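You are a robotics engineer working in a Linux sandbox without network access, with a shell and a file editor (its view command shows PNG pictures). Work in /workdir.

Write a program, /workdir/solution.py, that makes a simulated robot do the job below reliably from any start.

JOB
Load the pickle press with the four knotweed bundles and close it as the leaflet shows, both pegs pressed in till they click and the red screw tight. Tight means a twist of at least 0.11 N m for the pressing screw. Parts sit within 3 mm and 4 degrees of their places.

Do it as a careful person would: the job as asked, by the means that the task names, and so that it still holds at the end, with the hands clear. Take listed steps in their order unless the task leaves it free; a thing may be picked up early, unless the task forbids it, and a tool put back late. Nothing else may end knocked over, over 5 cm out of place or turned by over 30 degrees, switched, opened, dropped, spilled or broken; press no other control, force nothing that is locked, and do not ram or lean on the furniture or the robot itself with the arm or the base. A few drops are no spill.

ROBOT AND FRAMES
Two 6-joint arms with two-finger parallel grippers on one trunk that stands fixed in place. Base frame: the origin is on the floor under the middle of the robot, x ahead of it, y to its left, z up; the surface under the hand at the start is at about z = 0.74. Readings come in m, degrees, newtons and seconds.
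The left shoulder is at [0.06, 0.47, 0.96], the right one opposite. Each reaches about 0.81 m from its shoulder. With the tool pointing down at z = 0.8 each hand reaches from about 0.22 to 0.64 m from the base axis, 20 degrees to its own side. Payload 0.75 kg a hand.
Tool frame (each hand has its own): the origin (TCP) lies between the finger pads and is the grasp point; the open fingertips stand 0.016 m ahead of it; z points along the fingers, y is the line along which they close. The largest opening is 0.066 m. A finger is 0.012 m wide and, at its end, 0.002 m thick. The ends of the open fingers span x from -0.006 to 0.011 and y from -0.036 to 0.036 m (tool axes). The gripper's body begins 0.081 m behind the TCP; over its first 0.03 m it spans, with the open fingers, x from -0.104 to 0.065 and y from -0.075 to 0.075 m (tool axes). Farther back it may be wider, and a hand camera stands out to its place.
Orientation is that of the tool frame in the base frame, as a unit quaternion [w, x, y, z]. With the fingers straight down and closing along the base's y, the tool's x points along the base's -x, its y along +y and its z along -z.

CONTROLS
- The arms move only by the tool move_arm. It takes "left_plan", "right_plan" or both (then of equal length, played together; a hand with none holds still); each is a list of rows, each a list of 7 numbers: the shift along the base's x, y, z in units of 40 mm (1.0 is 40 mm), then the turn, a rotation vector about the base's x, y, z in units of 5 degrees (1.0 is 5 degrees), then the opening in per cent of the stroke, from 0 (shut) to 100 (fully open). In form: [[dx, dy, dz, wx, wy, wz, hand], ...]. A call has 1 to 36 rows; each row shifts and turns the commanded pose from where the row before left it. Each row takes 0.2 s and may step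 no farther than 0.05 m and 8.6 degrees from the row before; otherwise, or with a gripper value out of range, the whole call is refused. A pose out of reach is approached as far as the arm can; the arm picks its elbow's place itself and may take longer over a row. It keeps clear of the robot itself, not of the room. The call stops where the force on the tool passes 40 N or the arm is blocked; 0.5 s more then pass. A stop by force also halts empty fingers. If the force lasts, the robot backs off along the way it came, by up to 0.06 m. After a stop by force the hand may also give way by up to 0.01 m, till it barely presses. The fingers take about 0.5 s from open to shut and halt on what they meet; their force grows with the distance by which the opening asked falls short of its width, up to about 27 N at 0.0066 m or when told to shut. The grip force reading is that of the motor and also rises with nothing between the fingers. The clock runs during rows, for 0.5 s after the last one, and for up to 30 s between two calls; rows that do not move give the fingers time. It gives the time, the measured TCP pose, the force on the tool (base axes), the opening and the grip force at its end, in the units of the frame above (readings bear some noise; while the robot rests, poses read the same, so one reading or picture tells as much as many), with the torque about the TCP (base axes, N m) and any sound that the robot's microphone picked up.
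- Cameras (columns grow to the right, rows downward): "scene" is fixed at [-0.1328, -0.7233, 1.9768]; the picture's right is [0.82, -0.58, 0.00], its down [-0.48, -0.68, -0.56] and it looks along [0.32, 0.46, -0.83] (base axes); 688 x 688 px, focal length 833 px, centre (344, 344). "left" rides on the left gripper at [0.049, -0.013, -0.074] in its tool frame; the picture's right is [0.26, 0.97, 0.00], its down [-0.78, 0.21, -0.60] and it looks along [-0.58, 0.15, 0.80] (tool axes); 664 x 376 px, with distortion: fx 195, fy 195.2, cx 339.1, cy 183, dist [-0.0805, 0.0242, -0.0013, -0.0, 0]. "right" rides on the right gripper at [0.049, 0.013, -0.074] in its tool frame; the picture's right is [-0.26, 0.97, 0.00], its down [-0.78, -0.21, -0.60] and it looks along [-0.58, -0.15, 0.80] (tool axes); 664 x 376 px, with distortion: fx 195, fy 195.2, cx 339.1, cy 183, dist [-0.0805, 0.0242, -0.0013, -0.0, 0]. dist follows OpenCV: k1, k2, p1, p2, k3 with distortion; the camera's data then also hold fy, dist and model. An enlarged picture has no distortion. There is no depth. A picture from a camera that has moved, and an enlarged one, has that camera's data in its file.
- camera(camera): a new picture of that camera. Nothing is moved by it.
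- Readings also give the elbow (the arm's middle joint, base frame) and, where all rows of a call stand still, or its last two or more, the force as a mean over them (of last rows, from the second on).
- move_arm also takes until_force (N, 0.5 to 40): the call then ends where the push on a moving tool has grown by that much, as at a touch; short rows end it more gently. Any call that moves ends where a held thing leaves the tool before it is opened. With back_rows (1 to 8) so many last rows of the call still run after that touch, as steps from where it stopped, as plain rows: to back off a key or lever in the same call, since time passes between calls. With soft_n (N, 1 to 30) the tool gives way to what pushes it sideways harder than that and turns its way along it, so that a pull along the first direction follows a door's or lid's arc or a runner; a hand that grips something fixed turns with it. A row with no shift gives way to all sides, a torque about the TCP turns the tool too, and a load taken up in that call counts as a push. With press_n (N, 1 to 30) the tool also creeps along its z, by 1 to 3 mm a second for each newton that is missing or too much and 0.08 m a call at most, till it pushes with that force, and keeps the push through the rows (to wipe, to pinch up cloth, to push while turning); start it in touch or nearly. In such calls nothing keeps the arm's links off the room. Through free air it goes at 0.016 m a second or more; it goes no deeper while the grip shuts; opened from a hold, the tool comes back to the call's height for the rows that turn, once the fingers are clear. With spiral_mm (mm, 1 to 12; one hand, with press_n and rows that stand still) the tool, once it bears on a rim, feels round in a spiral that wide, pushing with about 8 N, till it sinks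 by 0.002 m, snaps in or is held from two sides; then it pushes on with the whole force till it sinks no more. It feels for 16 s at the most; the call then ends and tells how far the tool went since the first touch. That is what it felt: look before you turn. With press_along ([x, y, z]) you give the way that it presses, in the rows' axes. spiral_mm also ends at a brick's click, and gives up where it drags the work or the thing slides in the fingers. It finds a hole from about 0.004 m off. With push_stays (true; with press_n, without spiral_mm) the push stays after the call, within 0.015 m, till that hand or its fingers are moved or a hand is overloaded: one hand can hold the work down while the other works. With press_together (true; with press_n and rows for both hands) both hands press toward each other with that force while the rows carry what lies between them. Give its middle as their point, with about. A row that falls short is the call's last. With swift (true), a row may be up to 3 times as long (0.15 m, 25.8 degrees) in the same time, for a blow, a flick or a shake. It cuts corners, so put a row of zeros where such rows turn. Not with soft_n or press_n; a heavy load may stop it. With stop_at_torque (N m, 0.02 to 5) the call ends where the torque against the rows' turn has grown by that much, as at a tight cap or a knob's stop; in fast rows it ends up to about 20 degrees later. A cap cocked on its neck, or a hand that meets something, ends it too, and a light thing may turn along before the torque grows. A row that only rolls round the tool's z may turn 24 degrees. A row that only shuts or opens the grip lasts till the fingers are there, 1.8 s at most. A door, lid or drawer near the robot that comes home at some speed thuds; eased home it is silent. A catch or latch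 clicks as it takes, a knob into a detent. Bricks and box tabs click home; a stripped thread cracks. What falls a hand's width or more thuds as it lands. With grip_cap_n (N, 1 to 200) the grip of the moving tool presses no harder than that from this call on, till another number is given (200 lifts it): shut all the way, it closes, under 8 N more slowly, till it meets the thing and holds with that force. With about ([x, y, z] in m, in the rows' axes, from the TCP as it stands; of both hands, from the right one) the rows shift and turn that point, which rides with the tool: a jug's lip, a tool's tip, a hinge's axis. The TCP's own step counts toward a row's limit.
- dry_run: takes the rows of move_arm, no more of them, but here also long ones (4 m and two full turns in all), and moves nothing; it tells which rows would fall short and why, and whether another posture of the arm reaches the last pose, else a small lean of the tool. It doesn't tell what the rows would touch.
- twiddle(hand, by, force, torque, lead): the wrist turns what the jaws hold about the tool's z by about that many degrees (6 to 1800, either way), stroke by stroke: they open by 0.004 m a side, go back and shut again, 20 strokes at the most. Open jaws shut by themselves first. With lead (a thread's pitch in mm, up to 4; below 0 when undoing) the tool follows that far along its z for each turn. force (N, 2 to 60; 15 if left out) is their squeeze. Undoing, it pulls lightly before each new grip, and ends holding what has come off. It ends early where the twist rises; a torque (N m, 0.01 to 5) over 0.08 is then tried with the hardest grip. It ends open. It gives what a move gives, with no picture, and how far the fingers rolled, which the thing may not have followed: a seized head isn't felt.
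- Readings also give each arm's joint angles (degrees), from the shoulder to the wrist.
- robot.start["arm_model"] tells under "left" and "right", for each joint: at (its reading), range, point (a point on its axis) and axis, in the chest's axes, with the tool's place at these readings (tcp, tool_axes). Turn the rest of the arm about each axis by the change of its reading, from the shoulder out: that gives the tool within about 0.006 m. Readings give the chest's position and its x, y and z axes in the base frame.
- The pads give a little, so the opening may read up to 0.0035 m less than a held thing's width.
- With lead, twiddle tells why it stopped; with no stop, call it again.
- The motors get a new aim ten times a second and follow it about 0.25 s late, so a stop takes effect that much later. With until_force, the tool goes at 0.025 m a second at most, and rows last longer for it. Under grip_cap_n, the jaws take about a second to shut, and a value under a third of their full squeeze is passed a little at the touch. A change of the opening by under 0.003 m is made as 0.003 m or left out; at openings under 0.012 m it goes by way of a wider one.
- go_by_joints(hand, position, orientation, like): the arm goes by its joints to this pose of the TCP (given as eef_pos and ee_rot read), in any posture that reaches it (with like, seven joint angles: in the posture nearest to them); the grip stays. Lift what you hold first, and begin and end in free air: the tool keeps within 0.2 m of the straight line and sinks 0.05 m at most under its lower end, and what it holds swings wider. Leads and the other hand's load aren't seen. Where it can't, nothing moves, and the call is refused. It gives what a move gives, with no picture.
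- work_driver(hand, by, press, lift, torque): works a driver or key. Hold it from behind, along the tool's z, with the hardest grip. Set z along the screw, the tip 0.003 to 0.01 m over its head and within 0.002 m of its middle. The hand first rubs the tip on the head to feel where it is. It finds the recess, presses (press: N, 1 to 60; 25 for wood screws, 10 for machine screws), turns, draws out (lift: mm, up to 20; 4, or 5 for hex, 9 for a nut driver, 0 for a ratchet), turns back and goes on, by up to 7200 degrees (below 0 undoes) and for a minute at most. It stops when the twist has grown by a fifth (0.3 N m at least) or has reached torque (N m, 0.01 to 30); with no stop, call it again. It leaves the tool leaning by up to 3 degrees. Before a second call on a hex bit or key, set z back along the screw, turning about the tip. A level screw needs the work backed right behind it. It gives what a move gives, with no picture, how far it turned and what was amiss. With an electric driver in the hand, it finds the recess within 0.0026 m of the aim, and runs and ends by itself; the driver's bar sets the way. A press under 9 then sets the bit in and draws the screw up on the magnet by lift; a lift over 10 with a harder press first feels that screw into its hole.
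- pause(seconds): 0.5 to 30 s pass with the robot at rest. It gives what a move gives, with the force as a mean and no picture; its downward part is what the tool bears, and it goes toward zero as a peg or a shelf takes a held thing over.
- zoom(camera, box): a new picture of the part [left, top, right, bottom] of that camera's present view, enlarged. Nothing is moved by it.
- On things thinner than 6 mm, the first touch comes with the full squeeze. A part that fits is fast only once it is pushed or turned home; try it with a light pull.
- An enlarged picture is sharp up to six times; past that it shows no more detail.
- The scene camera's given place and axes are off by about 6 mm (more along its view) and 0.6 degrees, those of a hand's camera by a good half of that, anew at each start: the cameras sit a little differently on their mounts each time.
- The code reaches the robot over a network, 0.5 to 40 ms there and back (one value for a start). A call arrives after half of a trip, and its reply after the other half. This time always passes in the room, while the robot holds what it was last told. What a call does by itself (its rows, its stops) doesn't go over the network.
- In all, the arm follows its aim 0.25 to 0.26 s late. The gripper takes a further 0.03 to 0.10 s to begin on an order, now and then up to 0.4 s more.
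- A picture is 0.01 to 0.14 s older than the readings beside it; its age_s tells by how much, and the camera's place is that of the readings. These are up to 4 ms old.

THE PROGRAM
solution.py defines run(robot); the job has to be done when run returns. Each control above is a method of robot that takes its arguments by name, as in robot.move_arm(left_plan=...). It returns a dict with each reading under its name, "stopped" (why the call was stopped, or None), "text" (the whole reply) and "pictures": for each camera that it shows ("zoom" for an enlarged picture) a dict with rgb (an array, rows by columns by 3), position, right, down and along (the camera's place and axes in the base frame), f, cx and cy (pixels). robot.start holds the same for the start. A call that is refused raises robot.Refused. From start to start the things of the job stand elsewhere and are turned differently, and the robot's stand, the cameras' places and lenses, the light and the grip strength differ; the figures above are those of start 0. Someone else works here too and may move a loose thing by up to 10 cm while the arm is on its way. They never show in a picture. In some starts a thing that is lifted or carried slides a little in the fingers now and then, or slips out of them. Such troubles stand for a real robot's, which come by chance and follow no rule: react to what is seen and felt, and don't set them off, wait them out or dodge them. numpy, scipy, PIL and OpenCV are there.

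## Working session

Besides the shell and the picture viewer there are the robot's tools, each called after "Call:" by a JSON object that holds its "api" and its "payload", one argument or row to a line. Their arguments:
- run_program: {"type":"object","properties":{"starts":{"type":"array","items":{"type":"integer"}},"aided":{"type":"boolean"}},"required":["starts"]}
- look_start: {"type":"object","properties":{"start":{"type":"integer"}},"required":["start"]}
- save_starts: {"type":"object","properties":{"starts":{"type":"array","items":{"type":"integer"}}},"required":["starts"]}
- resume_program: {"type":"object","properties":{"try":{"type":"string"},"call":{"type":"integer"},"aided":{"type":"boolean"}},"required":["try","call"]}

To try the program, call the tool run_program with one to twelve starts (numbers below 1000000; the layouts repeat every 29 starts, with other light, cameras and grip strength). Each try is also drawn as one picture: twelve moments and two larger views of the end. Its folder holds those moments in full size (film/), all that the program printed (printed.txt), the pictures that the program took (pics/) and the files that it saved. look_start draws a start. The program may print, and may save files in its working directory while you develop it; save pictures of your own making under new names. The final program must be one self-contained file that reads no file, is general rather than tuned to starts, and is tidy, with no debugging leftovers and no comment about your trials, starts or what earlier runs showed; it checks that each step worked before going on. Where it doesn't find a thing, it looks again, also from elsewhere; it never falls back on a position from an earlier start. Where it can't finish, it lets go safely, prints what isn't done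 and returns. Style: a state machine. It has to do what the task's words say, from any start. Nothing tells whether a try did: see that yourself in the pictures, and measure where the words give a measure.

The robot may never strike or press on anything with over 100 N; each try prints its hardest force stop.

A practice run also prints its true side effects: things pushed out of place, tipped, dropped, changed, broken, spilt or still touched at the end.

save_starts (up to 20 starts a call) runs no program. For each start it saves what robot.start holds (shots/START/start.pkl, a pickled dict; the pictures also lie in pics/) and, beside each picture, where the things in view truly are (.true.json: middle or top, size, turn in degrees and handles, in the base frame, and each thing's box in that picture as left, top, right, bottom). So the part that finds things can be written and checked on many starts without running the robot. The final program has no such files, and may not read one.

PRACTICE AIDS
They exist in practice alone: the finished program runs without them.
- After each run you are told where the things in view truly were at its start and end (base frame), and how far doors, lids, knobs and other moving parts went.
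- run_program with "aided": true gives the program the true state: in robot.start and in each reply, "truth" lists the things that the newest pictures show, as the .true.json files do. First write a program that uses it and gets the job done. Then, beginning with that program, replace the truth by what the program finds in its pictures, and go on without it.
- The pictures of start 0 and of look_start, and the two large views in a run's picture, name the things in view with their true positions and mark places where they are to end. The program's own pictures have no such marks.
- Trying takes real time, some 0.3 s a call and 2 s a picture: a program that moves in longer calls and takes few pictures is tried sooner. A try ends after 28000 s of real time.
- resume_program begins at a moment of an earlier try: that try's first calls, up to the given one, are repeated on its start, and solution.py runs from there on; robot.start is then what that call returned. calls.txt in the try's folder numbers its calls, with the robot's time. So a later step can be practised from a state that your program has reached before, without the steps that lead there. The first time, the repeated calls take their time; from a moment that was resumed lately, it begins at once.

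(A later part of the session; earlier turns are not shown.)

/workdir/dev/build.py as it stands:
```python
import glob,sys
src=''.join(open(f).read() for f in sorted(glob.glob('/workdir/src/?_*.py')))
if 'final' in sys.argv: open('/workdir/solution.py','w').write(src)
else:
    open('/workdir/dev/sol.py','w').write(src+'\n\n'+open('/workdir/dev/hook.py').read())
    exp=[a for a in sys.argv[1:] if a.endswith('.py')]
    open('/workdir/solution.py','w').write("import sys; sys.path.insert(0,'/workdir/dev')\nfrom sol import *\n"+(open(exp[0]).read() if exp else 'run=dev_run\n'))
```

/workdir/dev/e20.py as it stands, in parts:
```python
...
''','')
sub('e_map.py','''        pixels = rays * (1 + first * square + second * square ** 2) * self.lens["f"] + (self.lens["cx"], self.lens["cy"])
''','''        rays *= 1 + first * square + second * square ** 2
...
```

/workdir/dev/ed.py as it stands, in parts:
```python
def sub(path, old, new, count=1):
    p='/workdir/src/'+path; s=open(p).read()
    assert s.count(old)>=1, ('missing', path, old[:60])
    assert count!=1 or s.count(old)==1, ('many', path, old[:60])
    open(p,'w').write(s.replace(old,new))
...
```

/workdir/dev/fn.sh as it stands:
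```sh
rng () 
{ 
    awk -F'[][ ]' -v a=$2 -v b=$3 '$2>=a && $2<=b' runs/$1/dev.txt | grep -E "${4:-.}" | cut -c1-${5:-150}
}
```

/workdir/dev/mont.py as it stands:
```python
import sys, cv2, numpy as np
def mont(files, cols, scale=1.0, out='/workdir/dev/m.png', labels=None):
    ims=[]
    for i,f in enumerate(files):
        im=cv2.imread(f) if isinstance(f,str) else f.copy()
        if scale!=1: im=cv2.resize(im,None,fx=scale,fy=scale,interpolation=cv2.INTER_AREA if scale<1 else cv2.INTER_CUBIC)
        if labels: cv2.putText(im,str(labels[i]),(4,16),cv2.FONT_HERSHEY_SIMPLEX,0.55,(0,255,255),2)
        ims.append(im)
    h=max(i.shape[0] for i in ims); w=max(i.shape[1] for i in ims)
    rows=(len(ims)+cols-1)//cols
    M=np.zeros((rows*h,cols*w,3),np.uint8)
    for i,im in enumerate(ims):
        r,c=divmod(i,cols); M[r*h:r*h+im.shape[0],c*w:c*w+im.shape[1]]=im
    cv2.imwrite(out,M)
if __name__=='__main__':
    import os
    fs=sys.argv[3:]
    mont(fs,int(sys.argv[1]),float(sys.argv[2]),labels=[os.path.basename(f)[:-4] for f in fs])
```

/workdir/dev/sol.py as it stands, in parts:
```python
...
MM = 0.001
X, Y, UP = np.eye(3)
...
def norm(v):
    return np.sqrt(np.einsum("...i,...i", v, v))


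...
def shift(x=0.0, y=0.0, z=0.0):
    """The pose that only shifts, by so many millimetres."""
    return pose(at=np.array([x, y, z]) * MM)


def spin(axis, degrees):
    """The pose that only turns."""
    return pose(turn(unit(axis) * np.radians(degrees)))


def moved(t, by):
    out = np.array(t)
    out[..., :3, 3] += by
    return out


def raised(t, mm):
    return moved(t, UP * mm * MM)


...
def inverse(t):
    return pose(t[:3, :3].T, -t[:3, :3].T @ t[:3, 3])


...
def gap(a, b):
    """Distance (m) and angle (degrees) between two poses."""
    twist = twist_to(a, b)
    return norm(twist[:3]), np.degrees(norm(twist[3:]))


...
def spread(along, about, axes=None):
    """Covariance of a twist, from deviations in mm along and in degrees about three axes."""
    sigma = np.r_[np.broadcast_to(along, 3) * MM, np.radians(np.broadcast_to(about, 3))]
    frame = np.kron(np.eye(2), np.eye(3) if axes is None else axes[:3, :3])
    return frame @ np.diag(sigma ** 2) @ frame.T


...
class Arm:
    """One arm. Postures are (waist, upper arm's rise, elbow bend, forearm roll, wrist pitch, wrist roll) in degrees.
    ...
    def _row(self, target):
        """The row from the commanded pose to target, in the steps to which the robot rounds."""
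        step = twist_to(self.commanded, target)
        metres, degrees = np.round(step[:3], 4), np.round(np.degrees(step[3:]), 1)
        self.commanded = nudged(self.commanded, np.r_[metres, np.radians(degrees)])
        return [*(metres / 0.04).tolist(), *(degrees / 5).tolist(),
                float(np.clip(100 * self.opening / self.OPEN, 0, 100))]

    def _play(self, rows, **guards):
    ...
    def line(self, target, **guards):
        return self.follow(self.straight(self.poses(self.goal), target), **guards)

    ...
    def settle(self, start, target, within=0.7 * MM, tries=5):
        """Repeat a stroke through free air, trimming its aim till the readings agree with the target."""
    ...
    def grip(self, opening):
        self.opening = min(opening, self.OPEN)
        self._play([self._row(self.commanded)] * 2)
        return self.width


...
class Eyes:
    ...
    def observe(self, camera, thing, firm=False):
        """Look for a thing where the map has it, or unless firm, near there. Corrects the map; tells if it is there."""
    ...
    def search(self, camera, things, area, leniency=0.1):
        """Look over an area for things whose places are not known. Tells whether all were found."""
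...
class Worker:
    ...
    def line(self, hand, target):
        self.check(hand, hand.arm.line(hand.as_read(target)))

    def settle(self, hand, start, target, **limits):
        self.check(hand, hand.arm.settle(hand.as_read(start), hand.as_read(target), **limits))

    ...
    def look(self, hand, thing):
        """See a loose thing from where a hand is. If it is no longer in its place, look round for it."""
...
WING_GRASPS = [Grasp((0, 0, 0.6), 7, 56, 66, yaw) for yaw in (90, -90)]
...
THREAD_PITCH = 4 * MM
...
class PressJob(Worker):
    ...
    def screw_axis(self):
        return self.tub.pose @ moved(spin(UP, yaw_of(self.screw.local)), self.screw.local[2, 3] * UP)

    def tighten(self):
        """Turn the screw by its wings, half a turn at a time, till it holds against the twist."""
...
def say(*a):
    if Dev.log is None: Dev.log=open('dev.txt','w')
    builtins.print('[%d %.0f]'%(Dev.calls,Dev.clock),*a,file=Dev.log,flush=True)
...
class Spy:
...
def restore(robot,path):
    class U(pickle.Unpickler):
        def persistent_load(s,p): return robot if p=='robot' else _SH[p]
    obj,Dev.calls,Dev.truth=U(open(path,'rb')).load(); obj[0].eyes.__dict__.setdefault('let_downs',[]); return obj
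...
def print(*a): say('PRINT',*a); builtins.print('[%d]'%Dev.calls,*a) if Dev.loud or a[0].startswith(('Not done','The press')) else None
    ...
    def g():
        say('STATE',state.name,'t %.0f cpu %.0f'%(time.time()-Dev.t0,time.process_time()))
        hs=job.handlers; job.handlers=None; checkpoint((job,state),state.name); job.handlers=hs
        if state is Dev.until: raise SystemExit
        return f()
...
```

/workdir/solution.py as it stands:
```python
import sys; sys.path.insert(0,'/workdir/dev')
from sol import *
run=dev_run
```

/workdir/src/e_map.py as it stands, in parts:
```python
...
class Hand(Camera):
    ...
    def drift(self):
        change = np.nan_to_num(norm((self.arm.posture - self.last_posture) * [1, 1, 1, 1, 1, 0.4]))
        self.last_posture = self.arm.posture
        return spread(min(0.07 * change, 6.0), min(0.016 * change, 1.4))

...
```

```bash
cd /workdir; python3 dev/mont.py 2 1 runs/065_start89/v/0876_left_tub_BAD.jpg runs/065_start89/v/0641_left_tub_BAD.jpg runs/065_start89/v/1297_right_tub_BAD.jpg runs/065_start89/v/0728_left_tub_BAD.jpg
```

```text
(no output)
```

View /workdir/dev/m.png

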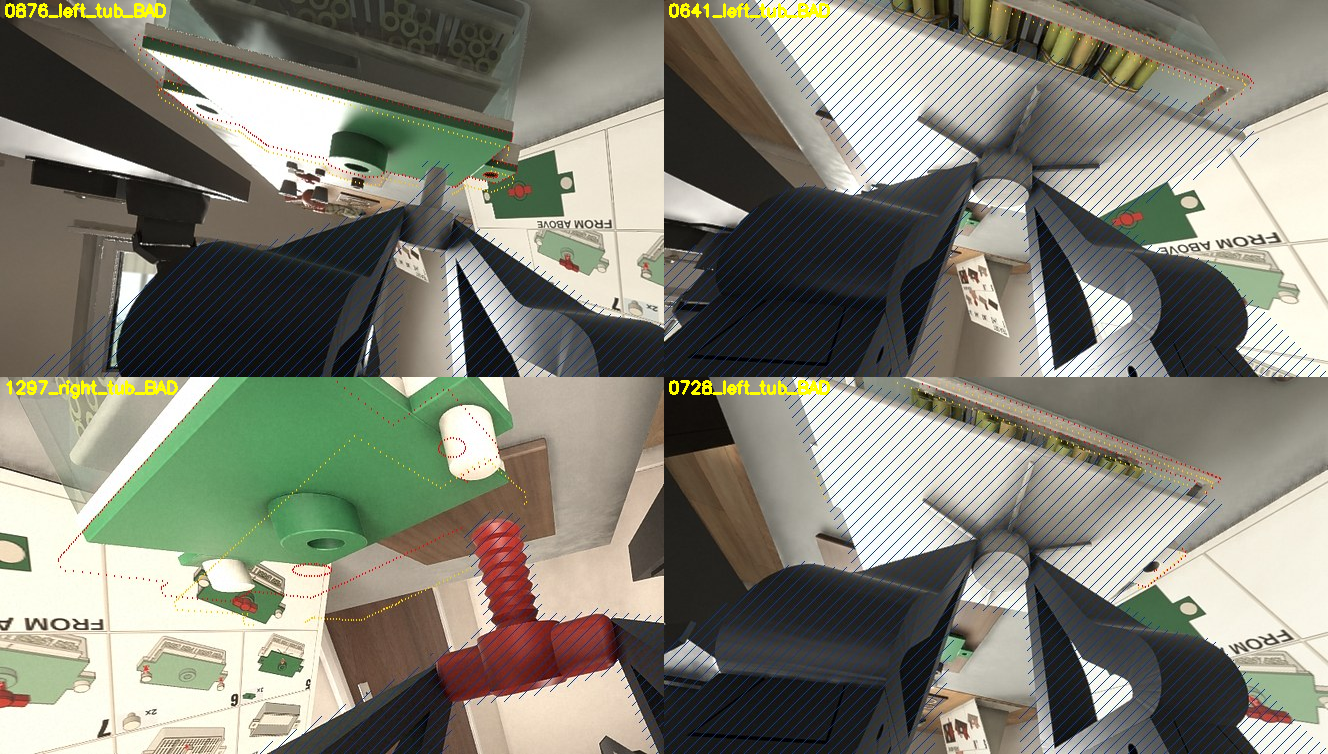

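```bash
cd /workdir; . dev/fn.sh; rng 065_start89 1225 1335 'PRINT|SIGHT|measure.*tub|pinpoint|UNSEEN|TOOK|WATCH|STATE|REVIEW|FOUND|travel|lowered|STANDS' 170
```

```text
[1226 1645]  pinpoint left match 0.77 surp 0.5 [-0.1  0.6  0.6  0.   0.1  0. ]
[1228 1645]  pinpoint right match 0.83 surp 0.9 [-0.3  0.7  0.6  0.  -0.2  0. ]
[1228 1645] SIGHT screw [ -0.4  -1.3 139.2] yaw -74.7 tilt 0.2 TRUE [ -1.5  -1.6 139.5] yaw -72 tilt 1
[1233 1652]  pinpoint left match 0.86 surp 0.3 [0.1 0.5 0.4 0.  0.  0. ]
[1235 1652]  pinpoint right match 0.81 surp 0.6 [ 0.  -0.2  0.2 -0.  -0.1  0.1]
[1235 1652] SIGHT screw [ -1.5   2.2 133.6] yaw -75.2 tilt 0.4 TRUE [ -2.3   2.7 134.5] yaw -73 tilt 2
[1239 1656]  pinpoint left match 0.88 surp 0.4 [0.3 0.2 0.8 0.  0.  0. ]
[1241 1656]  pinpoint right match 0.78 surp 0.6 [-0.3  0.1  0.2  0.  -0.1  0.1]
[1241 1656] SIGHT screw [ -0.2  -0.3 131.6] yaw -75.1 tilt 0.1 TRUE [ -1.    0.3 131.5] yaw -73 tilt 1
[1244 1662] lowered 16.2
[1248 1666]  pinpoint left match 0.77 surp 0.8 [ 0.5 -0.1  1.2  0.1  0.1  0. ]
[1250 1666]  pinpoint right match 0.88 surp 0.8 [ 0.2 -0.6 -0.  -0.  -0.2  0. ]
[1250 1666] SIGHT screw [ -0.7   1.1 142. ] yaw -75.1 tilt 0.4 TRUE [ -1.9   0.6 142.5] yaw -72 tilt 1
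[1255 1673]  pinpoint left match 0.91 surp 0.4 [0.3 0.2 0.6 0.  0.  0. ]
[1257 1673]  pinpoint right match 0.77 surp 0.9 [-0.7  0.3 -0.1  0.  -0.1  0.1]
[1257 1673] SIGHT screw [  2.4   0.  130.2] yaw -75.0 tilt 0.5 TRUE [  1.   -0.3 130.5] yaw -73 tilt 2
[1263 1681]  pinpoint left match 0.90 surp 0.5 [0.1 0.  0.9 0.1 0.  0. ]
[1265 1681]  pinpoint right match 0.81 surp 0.6 [-0.2 -0.4 -0.1  0.  -0.1  0.1]
[1265 1681] SIGHT screw [ -2.    1.1 131.8] yaw -75.0 tilt 0.2 TRUE [ -3.8   1.1 132.5] yaw -73 tilt 1
[1271 1690]  pinpoint left match 0.89 surp 0.3 [ 0.2  0.2  0.6  0.   0.  -0. ]
[1273 1690]  pinpoint right match 0.79 surp 0.3 [ 0.1 -0.2  0.1 -0.1 -0.   0. ]
[1273 1690] SIGHT screw [  0.   -0.8 130.5] yaw -74.7 tilt 0.2 TRUE [ -1.5  -1.6 131.5] yaw -72 tilt 1
[1276 1695] lowered 16.5
[1280 1700]  pinpoint left match 0.74 surp 0.5 [ 0.1  0.7  0.6 -0.   0.1 -0. ]
[1282 1700]  pinpoint right match 0.85 surp 1.0 [-0.1  0.9  0.5 -0.  -0.2 -0. ]
[1282 1700] SIGHT screw [ -0.8  -1.5 139.4] yaw -75.2 tilt 0.2 TRUE [ -2.5  -1.4 139.5] yaw -73 tilt 1
[1287 1706]  pinpoint left match 0.88 surp 0.5 [ 0.1  0.6  0.6 -0.   0.1  0. ]
[1289 1706]  pinpoint right match 0.79 surp 0.6 [-0.3 -0.3 -0.4 -0.1 -0.   0. ]
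[1289 1706] SIGHT screw [  0.    0.  132.4] yaw -75.1 tilt 0.3 TRUE [ -1.9   0.6 132.5] yaw -73 tilt 2
[1289 1706] PRINT Trying to put the screw into the lid: the screw did not find its hole
[1291 1711] travel right [0.32 0.   0.91] q [ 76.  52.  96. -98.  39. 129.] bias [ 3.6 -7.9  3.5 -1.8  0.4 -0.5]
[1291 1711] STATE SCREW t 1932 cpu 369
[1293 1716] travel left [0.25 0.2  1.03] q [-66.  99. 116.  30.  47. -52.] bias [-9.8  2.2 14.4  1.1  3.2  3. ]
[1294 1716]  measure left tub span 40/9 match 0.93 mk 1.00 shown 0.82 surp 1.0 [ 4.2 -6.2  3.7 -0.2  0.1 -0. ] err [-13.6   7.9  12. ] yaw 0.5
[1294 1716] WATCHER left
[1296 1726] travel right [0.29 0.04 0.91] q [  56.   51.   96.  116.   34. -135.] bias [ 3.6 -7.9  3.4 -1.8  0.4 -0.4]
[1297 1726]  measure right tub span 50/6 match 0.21 mk 0.06 shown 0.88 surp 3.5 [  4.2 -29.1 -13.9  -1.7   1.2  -3.6] err [-12.4 -16.2  -5.8] yaw -2.8
[1297 1726]   UNSEEN right tub
[1303 1726]  measure right tub span 25/4 match 0.27 mk 0.21 shown 0.68 surp 1.2 [27.5 22.2 -3.4 -0.3 -3.   2.2] err [ -6.8 -46.5  -3.2] yaw -16.7
[1304 1726]  measure right tub span 25/4 match 0.27 mk 0.14 shown 0.61 surp 1.3 [-6.9  0.2  1.2  1.8  1.5 -2.6] err [-17.5 -56.7   1.2] yaw -8.1
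[1304 1726] PRINT Trying to put the screw into the lid: the tub is not where it was
[1305 1730] travel left [0.08 0.24 1.01] q [-83. 101. 113.   0.  79.  -3.] bias [-13.    5.3  10.9   1.3   3.2   3.2]
[1306 1732] travel right [ 0.23 -0.09  0.92] q [  51.   71.  127.  121.   42. -147.] bias [ 3.6 -7.9  3.4 -1.8  0.4 -0.4]
[1312 1732]  measure scene tub span 25/4 match 0.80 mk 0.43 shown 1.00 surp 0.4 [ 3.2 -2.6 -1.5  0.   0.   0.2] err [-2.7 -5.2 -1.5] yaw -0.2
[1313 1732]  measure scene tub span 25/4 match 0.80 mk 0.42 shown 1.00 surp 0.5 [19.6  3.3 -1.5  0.   0.   0.2] err [-2.7 -5.2 -1.5] yaw -0.2
[1314 1732]  measure scene tub span 25/4 match 0.81 mk 0.49 shown 1.00 surp 0.5 [-20.3  -8.6  -1.6  -0.    0.    0.2] err [-2.6 -5.3 -1.6] yaw -0.2
[1315 1732]  measure scene tub span 25/4 match 0.49 mk 0.19 shown 1.00 surp 0.5 [27.1  7.1 -0.5  0.1  0.1  0.2] err [-12.9  -7.3  -0.5] yaw -0.2
[1316 1732]  measure scene tub span 25/4 match 0.46 mk 0.20 shown 1.00 surp 0.6 [-27.4 -10.8  -0.8   0.1   0.    0.2] err [ 8.  -1.6 -0.8] yaw -0.2
[1317 1732]  measure scene tub span 25/4 match 0.33 mk 0.01 shown 1.00 surp 0.5 [-25.3 -11.1  -0.8   0.1   0.    0.2] err [27.8  4.1 -0.8] yaw -0.2
[1318 1741] travel right [ 0.09 -0.25  1.  ] q [ 83. 101. 113.   0.  79.   3.] bias [ 3.6 -7.9  3.4 -1.8  0.4 -0.4]
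[1319 1744] travel left [0.31 0.22 0.92] q [-43.  86. 127.  -9.  13.  14.] bias [-13.    5.3  10.9   1.3   3.2   3.2]
[1325 1744]  measure left tub span 10/12 match 0.71 mk 0.45 shown 0.97 surp 0.3 [-4.2  5.3 -2.2  2.9  2.1 -0.3] err [-20.8   6.3   5.8] yaw -0.7
[1326 1744]  measure left tub span 10/12 match 0.45 mk 0.32 shown 0.95 surp 1.4 [-14.   27.7  -3.5  15.8   6.8  -1.9] err [-18.8  -7.7   4.5] yaw -1.9
[1327 1744]  measure left tub span 10/12 match 0.41 mk 0.56 shown 0.80 surp 1.0 [-13.1  14.6   9.6   3.3   4.3  -0.9] err [-12.   45.1  33.6] yaw 17.8
[1328 1744]  measure left tub span 10/12 match 0.43 mk 0.10 shown 0.95 surp 0.4 [-5.6 10.2  3.9  2.4 -1.1  3.8] err [-58.6  34.8  27.9] yaw -87.3
[1329 1744]  measure left tub span 10/12 match 0.45 mk 0.53 shown 0.89 surp 0.6 [-0.5  7.2  6.   2.7 -1.2 -1.5] err [-65.3  50.4  46. ] yaw -87.3
[1330 1744]  measure left tub span 10/12 match 0.42 mk 0.00 shown 0.60 surp 0.2 [ 6.8 -4.9 -1.2 -1.7 -0.7  3.6] err [73.9 97.5 38.8] yaw -2.6
[1331 1763] travel left [0.3  0.05 0.93] q [-68.  52.  72.  24.  65. -84.] bias [-13.    5.3  10.9   1.3   3.2   3.2]
```

```bash
cd /workdir; cat > dev/t41.py <<'E'
import re,glob,numpy as np
rows=[]
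for d in sorted(glob.glob('/workdir/runs/06[0135]_start*')):
    last={}; 
    for l in open(d+'/dev.txt'):
        m=re.search(r'travel (\w+) \[.*?\] q \[(.*?)\] bias \[(.*?)\]',l)
        if m:
            h=m.group(1); q=np.array(m.group(2).split(),float); b=np.array(m.group(3).split(),float)
            s=last.setdefault(h,dict(q=None,seen=False,pq=None,b=None))
            # s['q'] posture of the previous travel, s['b'] the bias before looking there; pq posture of the last look before it
            if s['seen']:
                if s['pq'] is not None: rows.append((np.linalg.norm((s['q']-s['pq'])*[1,1,1,1,1,.4]),np.linalg.norm((b-s['b'])[:3]),np.linalg.norm((b-s['b'])[3:]),abs(s['q'][3]-s['pq'][3])))
                s['pq']=s['q']
            s.update(q=q,b=b,seen=False)
        m=re.search(r'measure (left|right) (\w+) .*match (\S+)',l)
        if m and m.group(1) in last and float(m.group(3))>.75 and m.group(2) in('tub','lid','grid','plate'): last[m.group(1)]['seen']=True
R=np.array(rows)
for lo,hi in [(0,15),(15,30),(30,60),(60,90),(90,120),(120,160),(160,200),(200,400)]:
    r=R[(R[:,0]>=lo)&(R[:,0]<hi)]
    if len(r): print(lo,hi,len(r),'mm rms/axis %.1f max %.1f'%(np.sqrt((r[:,1]**2).mean()/3),r[:,1].max()),'deg rms/axis %.2f max %.1f'%(np.sqrt((r[:,2]**2).mean()/3),r[:,2].max()))
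E
python3 dev/t41.py
```

```text
0 15 395 mm rms/axis 0.8 max 8.3 deg rms/axis 0.26 max 2.3
15 30 217 mm rms/axis 1.6 max 12.5 deg rms/axis 0.46 max 3.4
30 60 315 mm rms/axis 2.3 max 16.3 deg rms/axis 0.61 max 3.4
60 90 241 mm rms/axis 3.3 max 16.2 deg rms/axis 0.90 max 4.4
90 120 152 mm rms/axis 4.0 max 19.4 deg rms/axis 1.16 max 4.2
120 160 54 mm rms/axis 4.9 max 17.5 deg rms/axis 1.37 max 5.0
160 200 16 mm rms/axis 5.0 max 18.3 deg rms/axis 1.69 max 5.5
200 400 1 mm rms/axis 0.9 max 1.5 deg rms/axis 1.30 max 2.3
```

```bash
cd /workdir; cat runs/06[0135]_start*/dev.txt | grep PRINT | sed 's/.*PRINT Trying to [^:]*: //; s/.*PRINT//; s/held back.*/held back/' | sort | uniq -c | sort -rn | head -50; ls -d runs/06[0135]_start* | wc -l
```

```text
     31 the bundle does not sit in its place
     25  The press is loaded and closed, both pegs have clicked and the screw is tight.
      9 the left hand has no free way
      6 the grid caught on the tub
      5 not found: screw
      4 the tub is not to be seen
      4 the plate caught on the tub
      4 the peg is not where it was
      4 the peg has slid in the fingers
      3 the tub is not where it was
      3 the grid is not where it was
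      3 the bundle does not come to its place
      3 no hand could bring the peg to its place
      2 the tub met something on the way down
      2 the lid did not sink into the tub
      2 the grid slipped out of the fingers
      2 the grid does not come to its place
      2 the fingers met something on the way to the screw
      2 the fingers met something on the way to the peg
      2 the fingers met something on the way to the bundle
      2 the bundle slipped out of the fingers
      2 the bundle is not where it was
      1 the screw is not where it was
      1 the screw did not find its hole
      1 the right arm cannot follow the way
      1 the plate slipped out of the fingers
      1 the plate is not where it was
      1 the plate does not come to its place
      1 the lid slipped out of the fingers
      1 the left arm was held back
      1 the grid is askew
      1 the fingers did not close on the peg as they should
      1 not found: tub
      1  Not done: put the lid on; press both pegs in till they click; put the screw into the lid; tighten the screw
      1  Not done: press both pegs in till they click; put the screw into the lid; tighten the screw
28
```

```bash
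cd /workdir; for s in 87 88 89 92 95 100; do grep -E "TWIST|STOP.*torque|SOUND" runs/065_start$s/dev.txt | tail -6 | cut -c1-190; echo; done
```

```text
[999 1379] TWIST False [-56.  40.  62.   1.  67.  99.] M [-0.26, -0.31, -0.02] F [-2.4, 3.2, -0.8]
[1007 1398] TWIST False [-56.  40.  62.   1.  67.  99.] M [-0.07, -0.09, -0.07] F [-1.9, 4.3, -0.1]
[1015 1418] TWIST False [-56.  40.  62.   1.  67.  98.] M [-0.25, -0.28, -0.04] F [-2.2, 2.9, 0.2]
[1023 1438] TWIST False [-56.  40.  62.   1.  67.  98.] M [-0.07, -0.14, 0.0] F [-2.0, 2.6, 0.0]
[1030 1457] STOP stopped in row 36 (left hand): the torque grew by the amount asked; the commanded pose is now the measured one
[1032 1458] TWIST True [-55.  39.  61.   1.  67.  96.] M [-0.18, -0.17, 0.01] F [-0.8, 1.2, -1.1]

[850 1206] TWIST False [-63.  45.  70.   2.  63. 139.] M [-0.35, -0.17, -0.02] F [-1.6, 3.4, -2.1]
[858 1226] TWIST False [-63.  45.  70.   2.  63. 138.] M [-0.34, -0.15, 0.0] F [-2.5, 4.2, -2.2]
[866 1246] TWIST False [-63.  44.  70.   2.  63. 138.] M [-0.31, -0.18, 0.02] F [-2.4, 4.5, -2.0]
[874 1266] TWIST False [-63.  44.  70.   3.  62. 137.] M [-0.25, -0.12, -0.04] F [-2.6, 4.5, -2.5]
[881 1282] STOP stopped in row 11 (left hand): the torque grew by the amount asked; the commanded pose is now the measured one
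[883 1284] TWIST True [-63.  43.  69.   2.  63.   8.] M [-0.32, -0.11, -0.01] F [-2.5, 4.3, -3.3]

[1394 1859] TWIST False [-46.  45.  69.   2.  66.  41.] M [-0.1, -0.43, 0.01] F [-3.1, 3.2, -2.1]
[1402 1880] TWIST False [-46.  44.  69.   2.  66.  41.] M [-0.21, -0.52, 0.04] F [-3.0, 2.0, -2.6]
[1410 1899] TWIST False [-46.  44.  69.   2.  65.  41.] M [-0.15, -0.18, 0.01] F [-2.0, 1.8, -0.3]
[1418 1918] TWIST False [-46.  44.  69.   2.  65.  41.] M [-0.23, -0.28, 0.02] F [-2.6, 2.5, 0.0]
[1425 1937] STOP stopped in row 36 (left hand): the torque grew by the amount asked; the commanded pose is now the measured one
[1427 1939] TWIST True [-46.  44.  69.   2.  65.  37.] M [-0.15, -0.32, 0.0] F [-2.4, 2.4, -1.9]

[1034 1453] TWIST False [-47.  43.  66.  -0.  65.  42.] M [-0.24, -0.2, 0.01] F [-5.0, 3.6, -3.2]
[1042 1473] TWIST False [-47.  43.  66.  -0.  65.  42.] M [-0.08, -0.61, -0.03] F [-5.1, 3.6, -1.7]
[1050 1492] TWIST False [-47.  43.  67.  -0.  64.  41.] M [-0.07, -0.65, -0.05] F [-4.7, 3.6, -3.1]
[1058 1512] TWIST False [-47.  43.  67.  -0.  64.  41.] M [-0.16, -0.49, -0.03] F [-3.8, 3.4, -1.8]
[1065 1532] STOP stopped in row 36 (left hand): the torque grew by the amount asked; the commanded pose is now the measured one
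[1067 1533] TWIST True [-47.  43.  67.  -0.  64.  39.] M [-0.15, -0.45, -0.02] F [-4.1, 3.4, -2.5]

[903 1308] TWIST False [-52.  31.  45.  -0.  78.  98.] M [-0.19, -0.1, 0.01] F [0.7, -1.3, 3.8]
[911 1328] TWIST False [-52.  31.  45.  -0.  78.  98.] M [-0.19, -0.11, 0.01] F [-0.4, -0.7, 2.2]
[919 1347] TWIST False [-52.  31.  45.  -0.  77.  97.] M [-0.47, -0.15, -0.02] F [-4.5, 5.5, -3.8]
[927 1368] TWIST False [-52.  31.  45.  -0.  77.  96.] M [-0.12, -0.08, 0.02] F [1.1, -1.9, 3.9]
[934 1388] STOP stopped in row 36 (left hand): the torque grew by the amount asked; the commanded pose is now the measured one
[936 1389] TWIST True [-52.  31.  45.  -0.  77.  92.] M [0.0, 0.06, 0.01] F [2.6, -3.7, 0.6]

[909 1226] TWIST False [ 64.  39.  59.  -1.  68. 134.] M [-0.12, 0.0, 0.03] F [-1.6, -0.9, 1.3]
[917 1246] TWIST False [ 64.  39.  59.  -1.  68. 133.] M [-0.24, 0.05, 0.01] F [0.0, 0.0, 1.8]
[925 1267] TWIST False [ 64.  39.  59.  -1.  68. 132.] M [-0.12, -0.16, 0.03] F [-1.3, -0.4, 0.4]
[933 1288] TWIST False [ 64.  39.  59.  -1.  68. 132.] M [-0.31, 0.07, 0.01] F [-0.7, 0.5, 1.9]
[940 1307] STOP stopped in row 36 (right hand): the torque grew by the amount asked; the commanded pose is now the measured one
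[942 1308] TWIST True [ 64.  39.  60.  -1.  67. 127.] M [-0.22, 0.04, 0.0] F [0.2, 0.2, 0.7]
```

```bash
cd /workdir; ls runs/065_start87/ck_* | tail -3; ls runs/065_start87/ck_CLEAR* runs/065_start95/ck_CLEAR*; . dev/fn.sh; rng 065_start87 1022 1040 . 200
```

```text
runs/065_start87/ck_SURVEY_2.pkl
runs/065_start87/ck_TIGHTEN_979.pkl
runs/065_start87/ck_TUB_121.pkl
runs/065_start87/ck_CLEAR_1036.pkl
runs/065_start95/ck_CLEAR_940.pkl
[1023 1438] TWIST False [-56.  40.  62.   1.  67.  98.] M [-0.07, -0.14, 0.0] F [-2.0, 2.6, 0.0]
[1024 1439] grip left 66.0 -> 65.9 0.1
[1025 1439]  measure left tub span 6/15 match 0.89 mk 0.00 shown 0.39 surp 0.6 [ 0.6 -1.   0.1 -0.   0.1  0.4] err [-6.  10.8  3.8] yaw -0.3
[1026 1439]  measure left screw span 4/7 match 0.94 mk 0.00 shown 0.79 surp 0.9 [-0.6 -0.3 -0.4  0.2 -0.5 -0.1] err [-6.   8.3  3.2] yaw 0.1
[1028 1447] line left [356.8  60.2 849.7] lag [0.1 0.4 2.1] F [0.5, -0.9, 1.8] w 65.9
[1029 1448] grip left 0.0 -> 54.8 33.1
[1030 1457] STOP stopped in row 36 (left hand): the torque grew by the amount asked; the commanded pose is now the measured one
[1032 1458] TWIST True [-55.  39.  61.   1.  67.  96.] M [-0.18, -0.17, 0.01] F [-0.8, 1.2, -1.1]
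[1033 1460] grip left 66.0 -> 65.9 0.1
[1034 1460]  measure left tub span 6/15 match 0.93 mk 0.00 shown 0.38 surp 0.5 [ 0.7 -0.2  0.4 -0.   0.  -0.3] err [-5.5 10.6  4. ] yaw -0.6
[1035 1460]  measure left screw span 4/7 match 0.93 mk 0.00 shown 0.82 surp 0.8 [-0.5 -0.2 -0.   0.2 -0.6  0.1] err [-5.4  9.1  3.6] yaw 0.1
[1036 1462] line left [353.7  59.7 886.2] lag [ 0.6 -1.1  6.1] F [1.7, -1.1, -4.4] w 65.9
[1036 1462] STATE CLEAR t 1765 cpu 321
[1037 1466] travel left [0.09 0.26 1.  ] q [-83. 102. 114.   0.  79.  -3.] bias [-2.1 15.4  4.1  2.1  1.6  3.2]
[1037 1466] PRINT The press is loaded and closed, both pegs have clicked and the screw is tight.
[1037 1466] FINAL G(0.0 0.0 4 y0 t0) B(60.1 -0.9 22 y-1 t0) B(-59.1 0.9 22 y-1 t0) B(23.0 0.8 22 y0 t0) B(-23.1 1.2 22 y0 t0) P(0.0 0.0 36 y-1 t0) L(0.0 -1.0 60 y-1 t0) p(-96.1 0.6 79 y-74 t1) p(96.1 
[1037 1466] END t 1766 cpu 321
```

```bash
cd /workdir; cat > dev/e21.py <<'E'
from ed import *
sub('e_map.py','return spread(min(0.07 * change, 6.0), min(0.016 * change, 1.4))','return spread(min(0.07 * change, 6.0), np.interp(change, (0, 90, 300), (0, 1.4, 2.8)))')
E
cd dev; python3 e21.py; cd ..; ls runs/065_start111/ck_TIGHT*; cat > dev/x16.py <<'E'
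import glob
def yaws(robot,hand):
    r=robot.camera(camera=hand.name); d={t['name']:t for t in r['truth']}
    return [(n[-5:],d[n]['yaw'],d[n]['centre']) for n in ('pressing screw','pickle press lid') if n in d]
def run(robot):
    robot=Spy(robot); job,first=restore(robot,glob.glob('/workdir/runs/065_start111/ck_TIGHTEN*')[0])
    old=Arm._play
    def play(s,rows,**g):
        r=old(s,rows,**g)
        return r
    oldnote=Arm.note
    def note(s,reply):
        if reply.get('stopped'): say('TEXT',reply['text'][:900].replace('\n',' | '))
        oldnote(s,reply)
    Arm.note=note
    job.tighten()
    hand=[h for h in job.hands if h not in job.parked][0]; arm=hand.arm
    say('Y',yaws(robot,hand))
    wings=min((g.tool for g in WING_GRASPS),key=lambda t:gap(job.screw_axis()@t,hand.pose)[1])
    job.look(hand,job.tub); job.eyes.observe(hand,job.screw)
    job.settle(hand, raised(job.screw_axis() @ wings, 36), raised(job.screw_axis() @ wings, 21))
    job.line(hand,job.screw_axis()@wings); arm.grip(0)
    say('Y',yaws(robot,hand))
    axis=arm.commanded@shift(x=2.6); start=inverse(axis)@arm.commanded; q0=arm.posture[5]
    for k in range(1,25):
        deg=0.3*k if k<=12 else 3.6+1.0*(k-12)
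        arm._play([arm._row(axis@moved(spin(UP,deg),min(k,3)*2*MM*UP)@start)]*1+[arm._row(arm.commanded)]*2)
        say('STEP %.1f turned %.1f'%(deg,arm.posture[5]-q0),'M',arm.reply[arm.side+'_moment'],'F',arm.reply[arm.side+'_ft_force'],yaws(robot,hand),arm.reply.get('heard'))
    arm.grip(Arm.OPEN)
E
python3 dev/build.py dev/x16.py
```

```text
runs/065_start111/ck_TIGHTEN_845.pkl
```

Call:
{"api": "resume_program", "payload": {
  "try": "065_start111",
  "call": 845,
  "aided": true
}}

```text
start 111: the program ran to its end; ended at 1346 s after 125 calls; force stops 0; side effects: none; picture: runs/066_start111/film.png
truly, at the start (base frame, m): pickle press tub middle [0.513, 0.065, 0.773], turned 98.0 degrees; drain grid middle [0.46, 0.266, 0.761], turned 0.0 degrees; knotweed bundle middle [0.383, 0.424, 0.762], turned -4.0 degrees; knotweed bundle middle [0.433, 0.393, 0.762], turned -2.0 degrees; knotweed bundle middle [0.487, 0.389, 0.762], turned 1.0 degrees; knotweed bundle middle [0.345, 0.099, 0.754], turned 108.0 degrees; pressing plate middle [0.449, -0.15, 0.758], turned -1.0 degrees; pickle press lid middle [0.447, -0.27, 0.761], turned -1.0 degrees; locking peg middle [0.479, -0.428, 0.75], turned -65.0 degrees; locking peg middle [0.625, -0.356, 0.75], turned 118.0 degrees; pressing screw middle [0.533, -0.444, 0.753], turned -163.0 degrees; knotweed bundle board middle [0.46, 0.328, 0.744], turned -90.0 degrees; pickle press board middle [0.447, -0.254, 0.754], turned -91.0 degrees; pickle press leaflet middle [0.734, 0.029, 0.873], turned -93.0 degrees
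truly, at the end (base frame, m): pickle press tub middle [0.347, 0.038, 0.773], turned 87.0 degrees; drain grid middle [0.347, 0.038, 0.757], turned 87.0 degrees; knotweed bundle middle [0.345, 0.015, 0.762], turned -92.0 degrees; knotweed bundle middle [0.35, 0.098, 0.762], turned -93.0 degrees; knotweed bundle middle [0.344, -0.022, 0.762], turned 87.0 degrees; pressing plate middle [0.347, 0.038, 0.786], turned -93.0 degrees; pickle press lid middle [0.347, 0.039, 0.813], turned -94.0 degrees; locking peg middle [0.352, 0.134, 0.811], turned 153.0 degrees; locking peg middle [0.341, -0.057, 0.811], turned -69.0 degrees; pressing screw middle [0.347, 0.039, 0.821], turned 102.0 degrees; knotweed bundle board middle [0.46, 0.328, 0.744], turned -90.0 degrees; pickle press board middle [0.447, -0.254, 0.754], turned -91.0 degrees; pickle press leaflet middle [0.734, 0.029, 0.873], turned -93.0 degrees
```

```bash
cd /workdir; grep -E "TEXT|TWIST|STEP|\] Y " runs/066_start111/dev.txt | cut -c1-700
```

```text
[857 1184] TWIST False [-57.  40.  60.   2.  69. 104.] M [-0.04, -0.09, -0.07] F [-1.3, 2.6, -1.2]
[865 1204] TWIST False [-58.  39.  60.   2.  69. 103.] M [-0.31, -0.26, -0.01] F [-0.6, 0.0, 1.7]
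[873 1224] TWIST False [-58.  39.  60.   2.  69. 103.] M [-0.08, -0.14, -0.01] F [-2.8, 2.2, -0.5]
[881 1244] TWIST False [-57.  39.  59.   2.  69. 102.] M [-0.18, -0.17, -0.02] F [-2.9, 3.7, -0.9]
[889 1264] TWIST False [-58.  39.  59.   2.  69. 101.] M [-0.31, -0.28, 0.0] F [-2.8, 2.8, 1.0]
[897 1285] TWIST False [-57.  38.  60.   2.  68.  99.] M [-0.13, -0.2, 0.0] F [-1.9, 2.8, 0.8]
[904 1297] TEXT clock: 1297.0 | left_eef_pos: [0.3468, 0.0365, 0.8408] | left_ee_rot: [0.015, -0.157, 0.987, 0.007] | left_ft_force: [1.9, -3.2, 1.5] | left_moment: [0.13, 0.16, -0.22] | left_width: 0.0547 | left_grasp_force: 26.3 | left_joint angles: [57.2, 40.5, 0.0, 70.8, -1.9, 68.8, 76.0] | left_elbow: [0.1899, 0.2681, 1.1491] | right_eef_pos: [0.0895, -0.2437, 1.0007] | right_ee_rot: [0.0, -0.644, 0.765, 0.0] | right_ft_force: [0.0, 0.4, 0.2] | right_moment: [-0.04, -0.01, -0.04] | right_width: 0.0659 | right_grasp_force: 0.0 | right_joint angles: [82.5, -23.7, 0.0, 124.9, 0.0, 78.8, 2.3] | right_elbow: [0.0509, -0.5349, 1.2591] | left joints allow a turn about the tool's z of: [250.0, 
[906 1298] TWIST True [-57.  38.  59.   2.  69. -76.] M [-0.12, -0.16, -0.01] F [-2.1, 2.4, -1.0]
[911 1302] Y [('screw', 108.0, [0.346, 0.038, 0.821]), ('s lid', -88.0, [0.346, 0.038, 0.813])]
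[921 1317] Y [('screw', 107.0, [0.345, 0.039, 0.821]), ('s lid', -88.0, [0.345, 0.039, 0.813])]
[923 1318] STEP 0.3 turned -0.0 M [0.62, 0.25, 0.04] F [1.7, -2.3, 7.7] [('screw', 107.0, [0.345, 0.039, 0.821]), ('s lid', -88.0, [0.345, 0.039, 0.813])] None
[925 1320] STEP 0.6 turned 0.2 M [0.65, 0.27, 0.04] F [1.4, -1.4, 12.1] [('screw', 107.0, [0.345, 0.039, 0.821]), ('s lid', -88.0, [0.345, 0.039, 0.813])] None
[927 1321] STEP 0.9 turned 0.3 M [0.5, 0.42, 0.13] F [0.0, 0.2, 12.4] [('screw', 107.0, [0.345, 0.039, 0.821]), ('s lid', -88.0, [0.345, 0.039, 0.813])] None
[929 1322] STEP 1.2 turned 0.3 M [0.51, 0.42, 0.12] F [-1.1, -0.3, 13.1] [('screw', 107.0, [0.345, 0.039, 0.821]), ('s lid', -88.0, [0.345, 0.039, 0.813])] None
[931 1323] STEP 1.5 turned 0.2 M [0.48, 0.43, 0.2] F [0.2, 1.5, 13.2] [('screw', 107.0, [0.345, 0.039, 0.821]), ('s lid', -88.0, [0.345, 0.039, 0.813])] None
[933 1324] STEP 1.8 turned 0.2 M [0.47, 0.41, 0.21] F [-0.1, 1.0, 12.1] [('screw', 107.0, [0.346, 0.039, 0.821]), ('s lid', -88.0, [0.346, 0.039, 0.813])] None
[935 1325] STEP 2.1 turned 0.6 M [0.09, 0.02, 0.19] F [-3.3, 6.0, 9.4] [('screw', 107.0, [0.346, 0.039, 0.821]), ('s lid', -88.0, [0.346, 0.039, 0.813])] None
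[937 1326] STEP 2.4 turned 0.8 M [0.43, 0.31, 0.28] F [-1.8, 3.6, 10.8] [('screw', 107.0, [0.346, 0.039, 0.821]), ('s lid', -88.0, [0.346, 0.039, 0.813])] None
[939 1328] STEP 2.7 turned 0.8 M [0.44, 0.32, 0.27] F [-2.0, 3.4, 11.0] [('screw', 107.0, [0.346, 0.039, 0.821]), ('s lid', -88.0, [0.346, 0.039, 0.813])] None
[941 1329] STEP 3.0 turned 0.9 M [0.12, 0.03, 0.36] F [-4.4, 6.1, 8.8] [('screw', 107.0, [0.346, 0.039, 0.821]), ('s lid', -89.0, [0.346, 0.039, 0.813])] None
[943 1330] STEP 3.3 turned 0.9 M [0.17, 0.06, 0.31] F [-2.5, 3.5, 7.8] [('screw', 107.0, [0.346, 0.039, 0.821]), ('s lid', -89.0, [0.346, 0.039, 0.813])] None
[945 1331] STEP 3.6 turned 1.0 M [0.24, 0.04, 0.4] F [-3.0, 3.6, 9.0] [('screw', 107.0, [0.346, 0.039, 0.821]), ('s lid', -89.0, [0.346, 0.039, 0.813])] None
[947 1332] STEP 4.6 turned 1.2 M [0.25, 0.05, 0.48] F [-3.3, 5.2, 10.0] [('screw', 106.0, [0.346, 0.039, 0.821]), ('s lid', -89.0, [0.346, 0.039, 0.813])] None
[949 1333] STEP 5.6 turned 1.6 M [0.24, 0.1, 0.58] F [-3.2, 3.2, 7.8] [('screw', 106.0, [0.346, 0.039, 0.821]), ('s lid', -89.0, [0.346, 0.038, 0.813])] None
[951 1334] STEP 6.6 turned 2.1 M [0.11, 0.03, 0.67] F [-4.1, 4.5, 9.2] [('screw', 106.0, [0.346, 0.038, 0.821]), ('s lid', -89.0, [0.346, 0.038, 0.813])] None
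[953 1336] STEP 7.6 turned 2.9 M [0.28, 0.19, 0.76] F [-0.4, -1.4, 14.1] [('screw', 106.0, [0.346, 0.038, 0.821]), ('s lid', -89.0, [0.346, 0.038, 0.813])] None
[955 1337] STEP 8.6 turned 3.0 M [-0.12, 0.02, 0.87] F [-3.9, 4.2, 9.4] [('screw', 106.0, [0.346, 0.038, 0.821]), ('s lid', -89.0, [0.346, 0.038, 0.813])] None
[957 1338] STEP 9.6 turned 3.6 M [-0.06, 0.06, 0.92] F [-3.2, 3.0, 8.0] [('screw', 106.0, [0.346, 0.038, 0.821]), ('s lid', -89.0, [0.346, 0.038, 0.813])] None
[959 1339] STEP 10.6 turned 4.1 M [-0.02, 0.06, 0.99] F [-4.0, 3.5, 7.7] [('screw', 106.0, [0.346, 0.038, 0.821]), ('s lid', -89.0, [0.346, 0.038, 0.813])] None
[961 1340] STEP 11.6 turned 6.5 M [-0.02, 0.1, 0.87] F [-2.0, 2.6, 8.4] [('screw', 104.0, [0.346, 0.039, 0.821]), ('s lid', -91.0, [0.346, 0.039, 0.813])] None
[963 1341] STEP 12.6 turned 6.5 M [-0.03, 0.02, 0.93] F [-2.3, 2.5, 8.6] [('screw', 104.0, [0.346, 0.039, 0.821]), ('s lid', -91.0, [0.346, 0.039, 0.813])] None
[965 1342] STEP 13.6 turned 6.7 M [-0.01, 0.02, 1.06] F [-3.7, 3.1, 8.4] [('screw', 104.0, [0.347, 0.039, 0.821]), ('s lid', -92.0, [0.347, 0.039, 0.813])] None
[967 1344] STEP 14.6 turned 9.1 M [0.09, 0.13, 0.85] F [-2.9, 2.7, 8.8] [('screw', 101.0, [0.347, 0.039, 0.821]), ('s lid', -94.0, [0.347, 0.039, 0.813])] None
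[969 1345] STEP 15.6 turned 9.2 M [-0.1, -0.01, 1.03] F [-3.6, 5.2, 7.4] [('screw', 101.0, [0.347, 0.039, 0.821]), ('s lid', -94.0, [0.347, 0.039, 0.813])] None
```

```bash
cd /workdir; grep -E "TWIST|STOP" runs/065_start111/dev.txt | tail -8 | cut -c1-150; cat > dev/x17.py <<'E'
import glob
def yaws(robot,side):
    r=robot.camera(camera=side); d={t['name']:t for t in r['truth']}
    return [(n[-5:],d[n]['yaw'],d[n]['centre'][2]) for n in ('pressing screw','pickle press lid') if n in d]
def run(robot):
    robot=Spy(robot); job,first=restore(robot,glob.glob('/workdir/runs/065_start111/ck_TIGHTEN*')[0])
    old=Arm.twist; n=[0]
    def twist(arm,axis,degrees,advance,torque):
        n[0]+=1
        if n[0]<6: return old(arm,axis,degrees,advance,torque)
        old(arm,axis,150,advance-.0003,torque)
        axis=arm.commanded@shift(x=2.6); start=inverse(axis)@arm.commanded; q0=arm.posture[5]
        def step(deg):
            arm._play([arm._row(axis@moved(spin(UP,deg),(2*MM+THREAD_PITCH*deg/360)*UP)@start)]+[arm._row(arm.commanded)]*2)
            m=arm.reply[arm.side+'_moment']
            say('STEP %.1f turned %.1f'%(deg,arm.posture[5]-q0),'M',m,'F',arm.reply[arm.side+'_ft_force'],yaws(robot,arm.side),arm.reply.get('heard'))
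            return m[2]
        deg=0
        while deg<60:
            deg+=3 if deg<15 else 1.5
            if step(deg)>.55: break
        for k in range(12):
            deg-=1; step(deg)
        raise SystemExit
    Arm.twist=twist
    try: job.tighten()
    except SystemExit: pass
E
python3 dev/build.py dev/x17.py
```

```text
[858 1186] TWIST False [-57.  40.  60.   1.  70. 104.] M [-0.15, -0.12, 0.03] F [-0.9, 1.1, 0.0]
[866 1206] TWIST False [-58.  39.  59.   2.  70. 104.] M [-0.16, -0.23, -0.01] F [-1.5, 3.5, -1.1]
[874 1227] TWIST False [-57.  39.  60.   2.  69. 103.] M [0.13, 0.04, -0.04] F [1.7, -2.1, 1.8]
[882 1247] TWIST False [-58.  39.  60.   2.  69. 102.] M [0.38, 0.22, 0.01] F [2.5, -4.1, 2.9]
[890 1268] TWIST False [-58.  39.  60.   2.  69. 102.] M [-0.07, -0.03, 0.01] F [0.7, -2.4, 2.1]
[897 1289] STOP stopped in row 36 (left hand): the torque grew by the amount asked; the commanded pose is now the measured one
[899 1290] TWIST True [-58.  39.  60.   2.  69.  96.] M [0.05, -0.04, 0.0] F [1.3, -2.4, 1.3]
```

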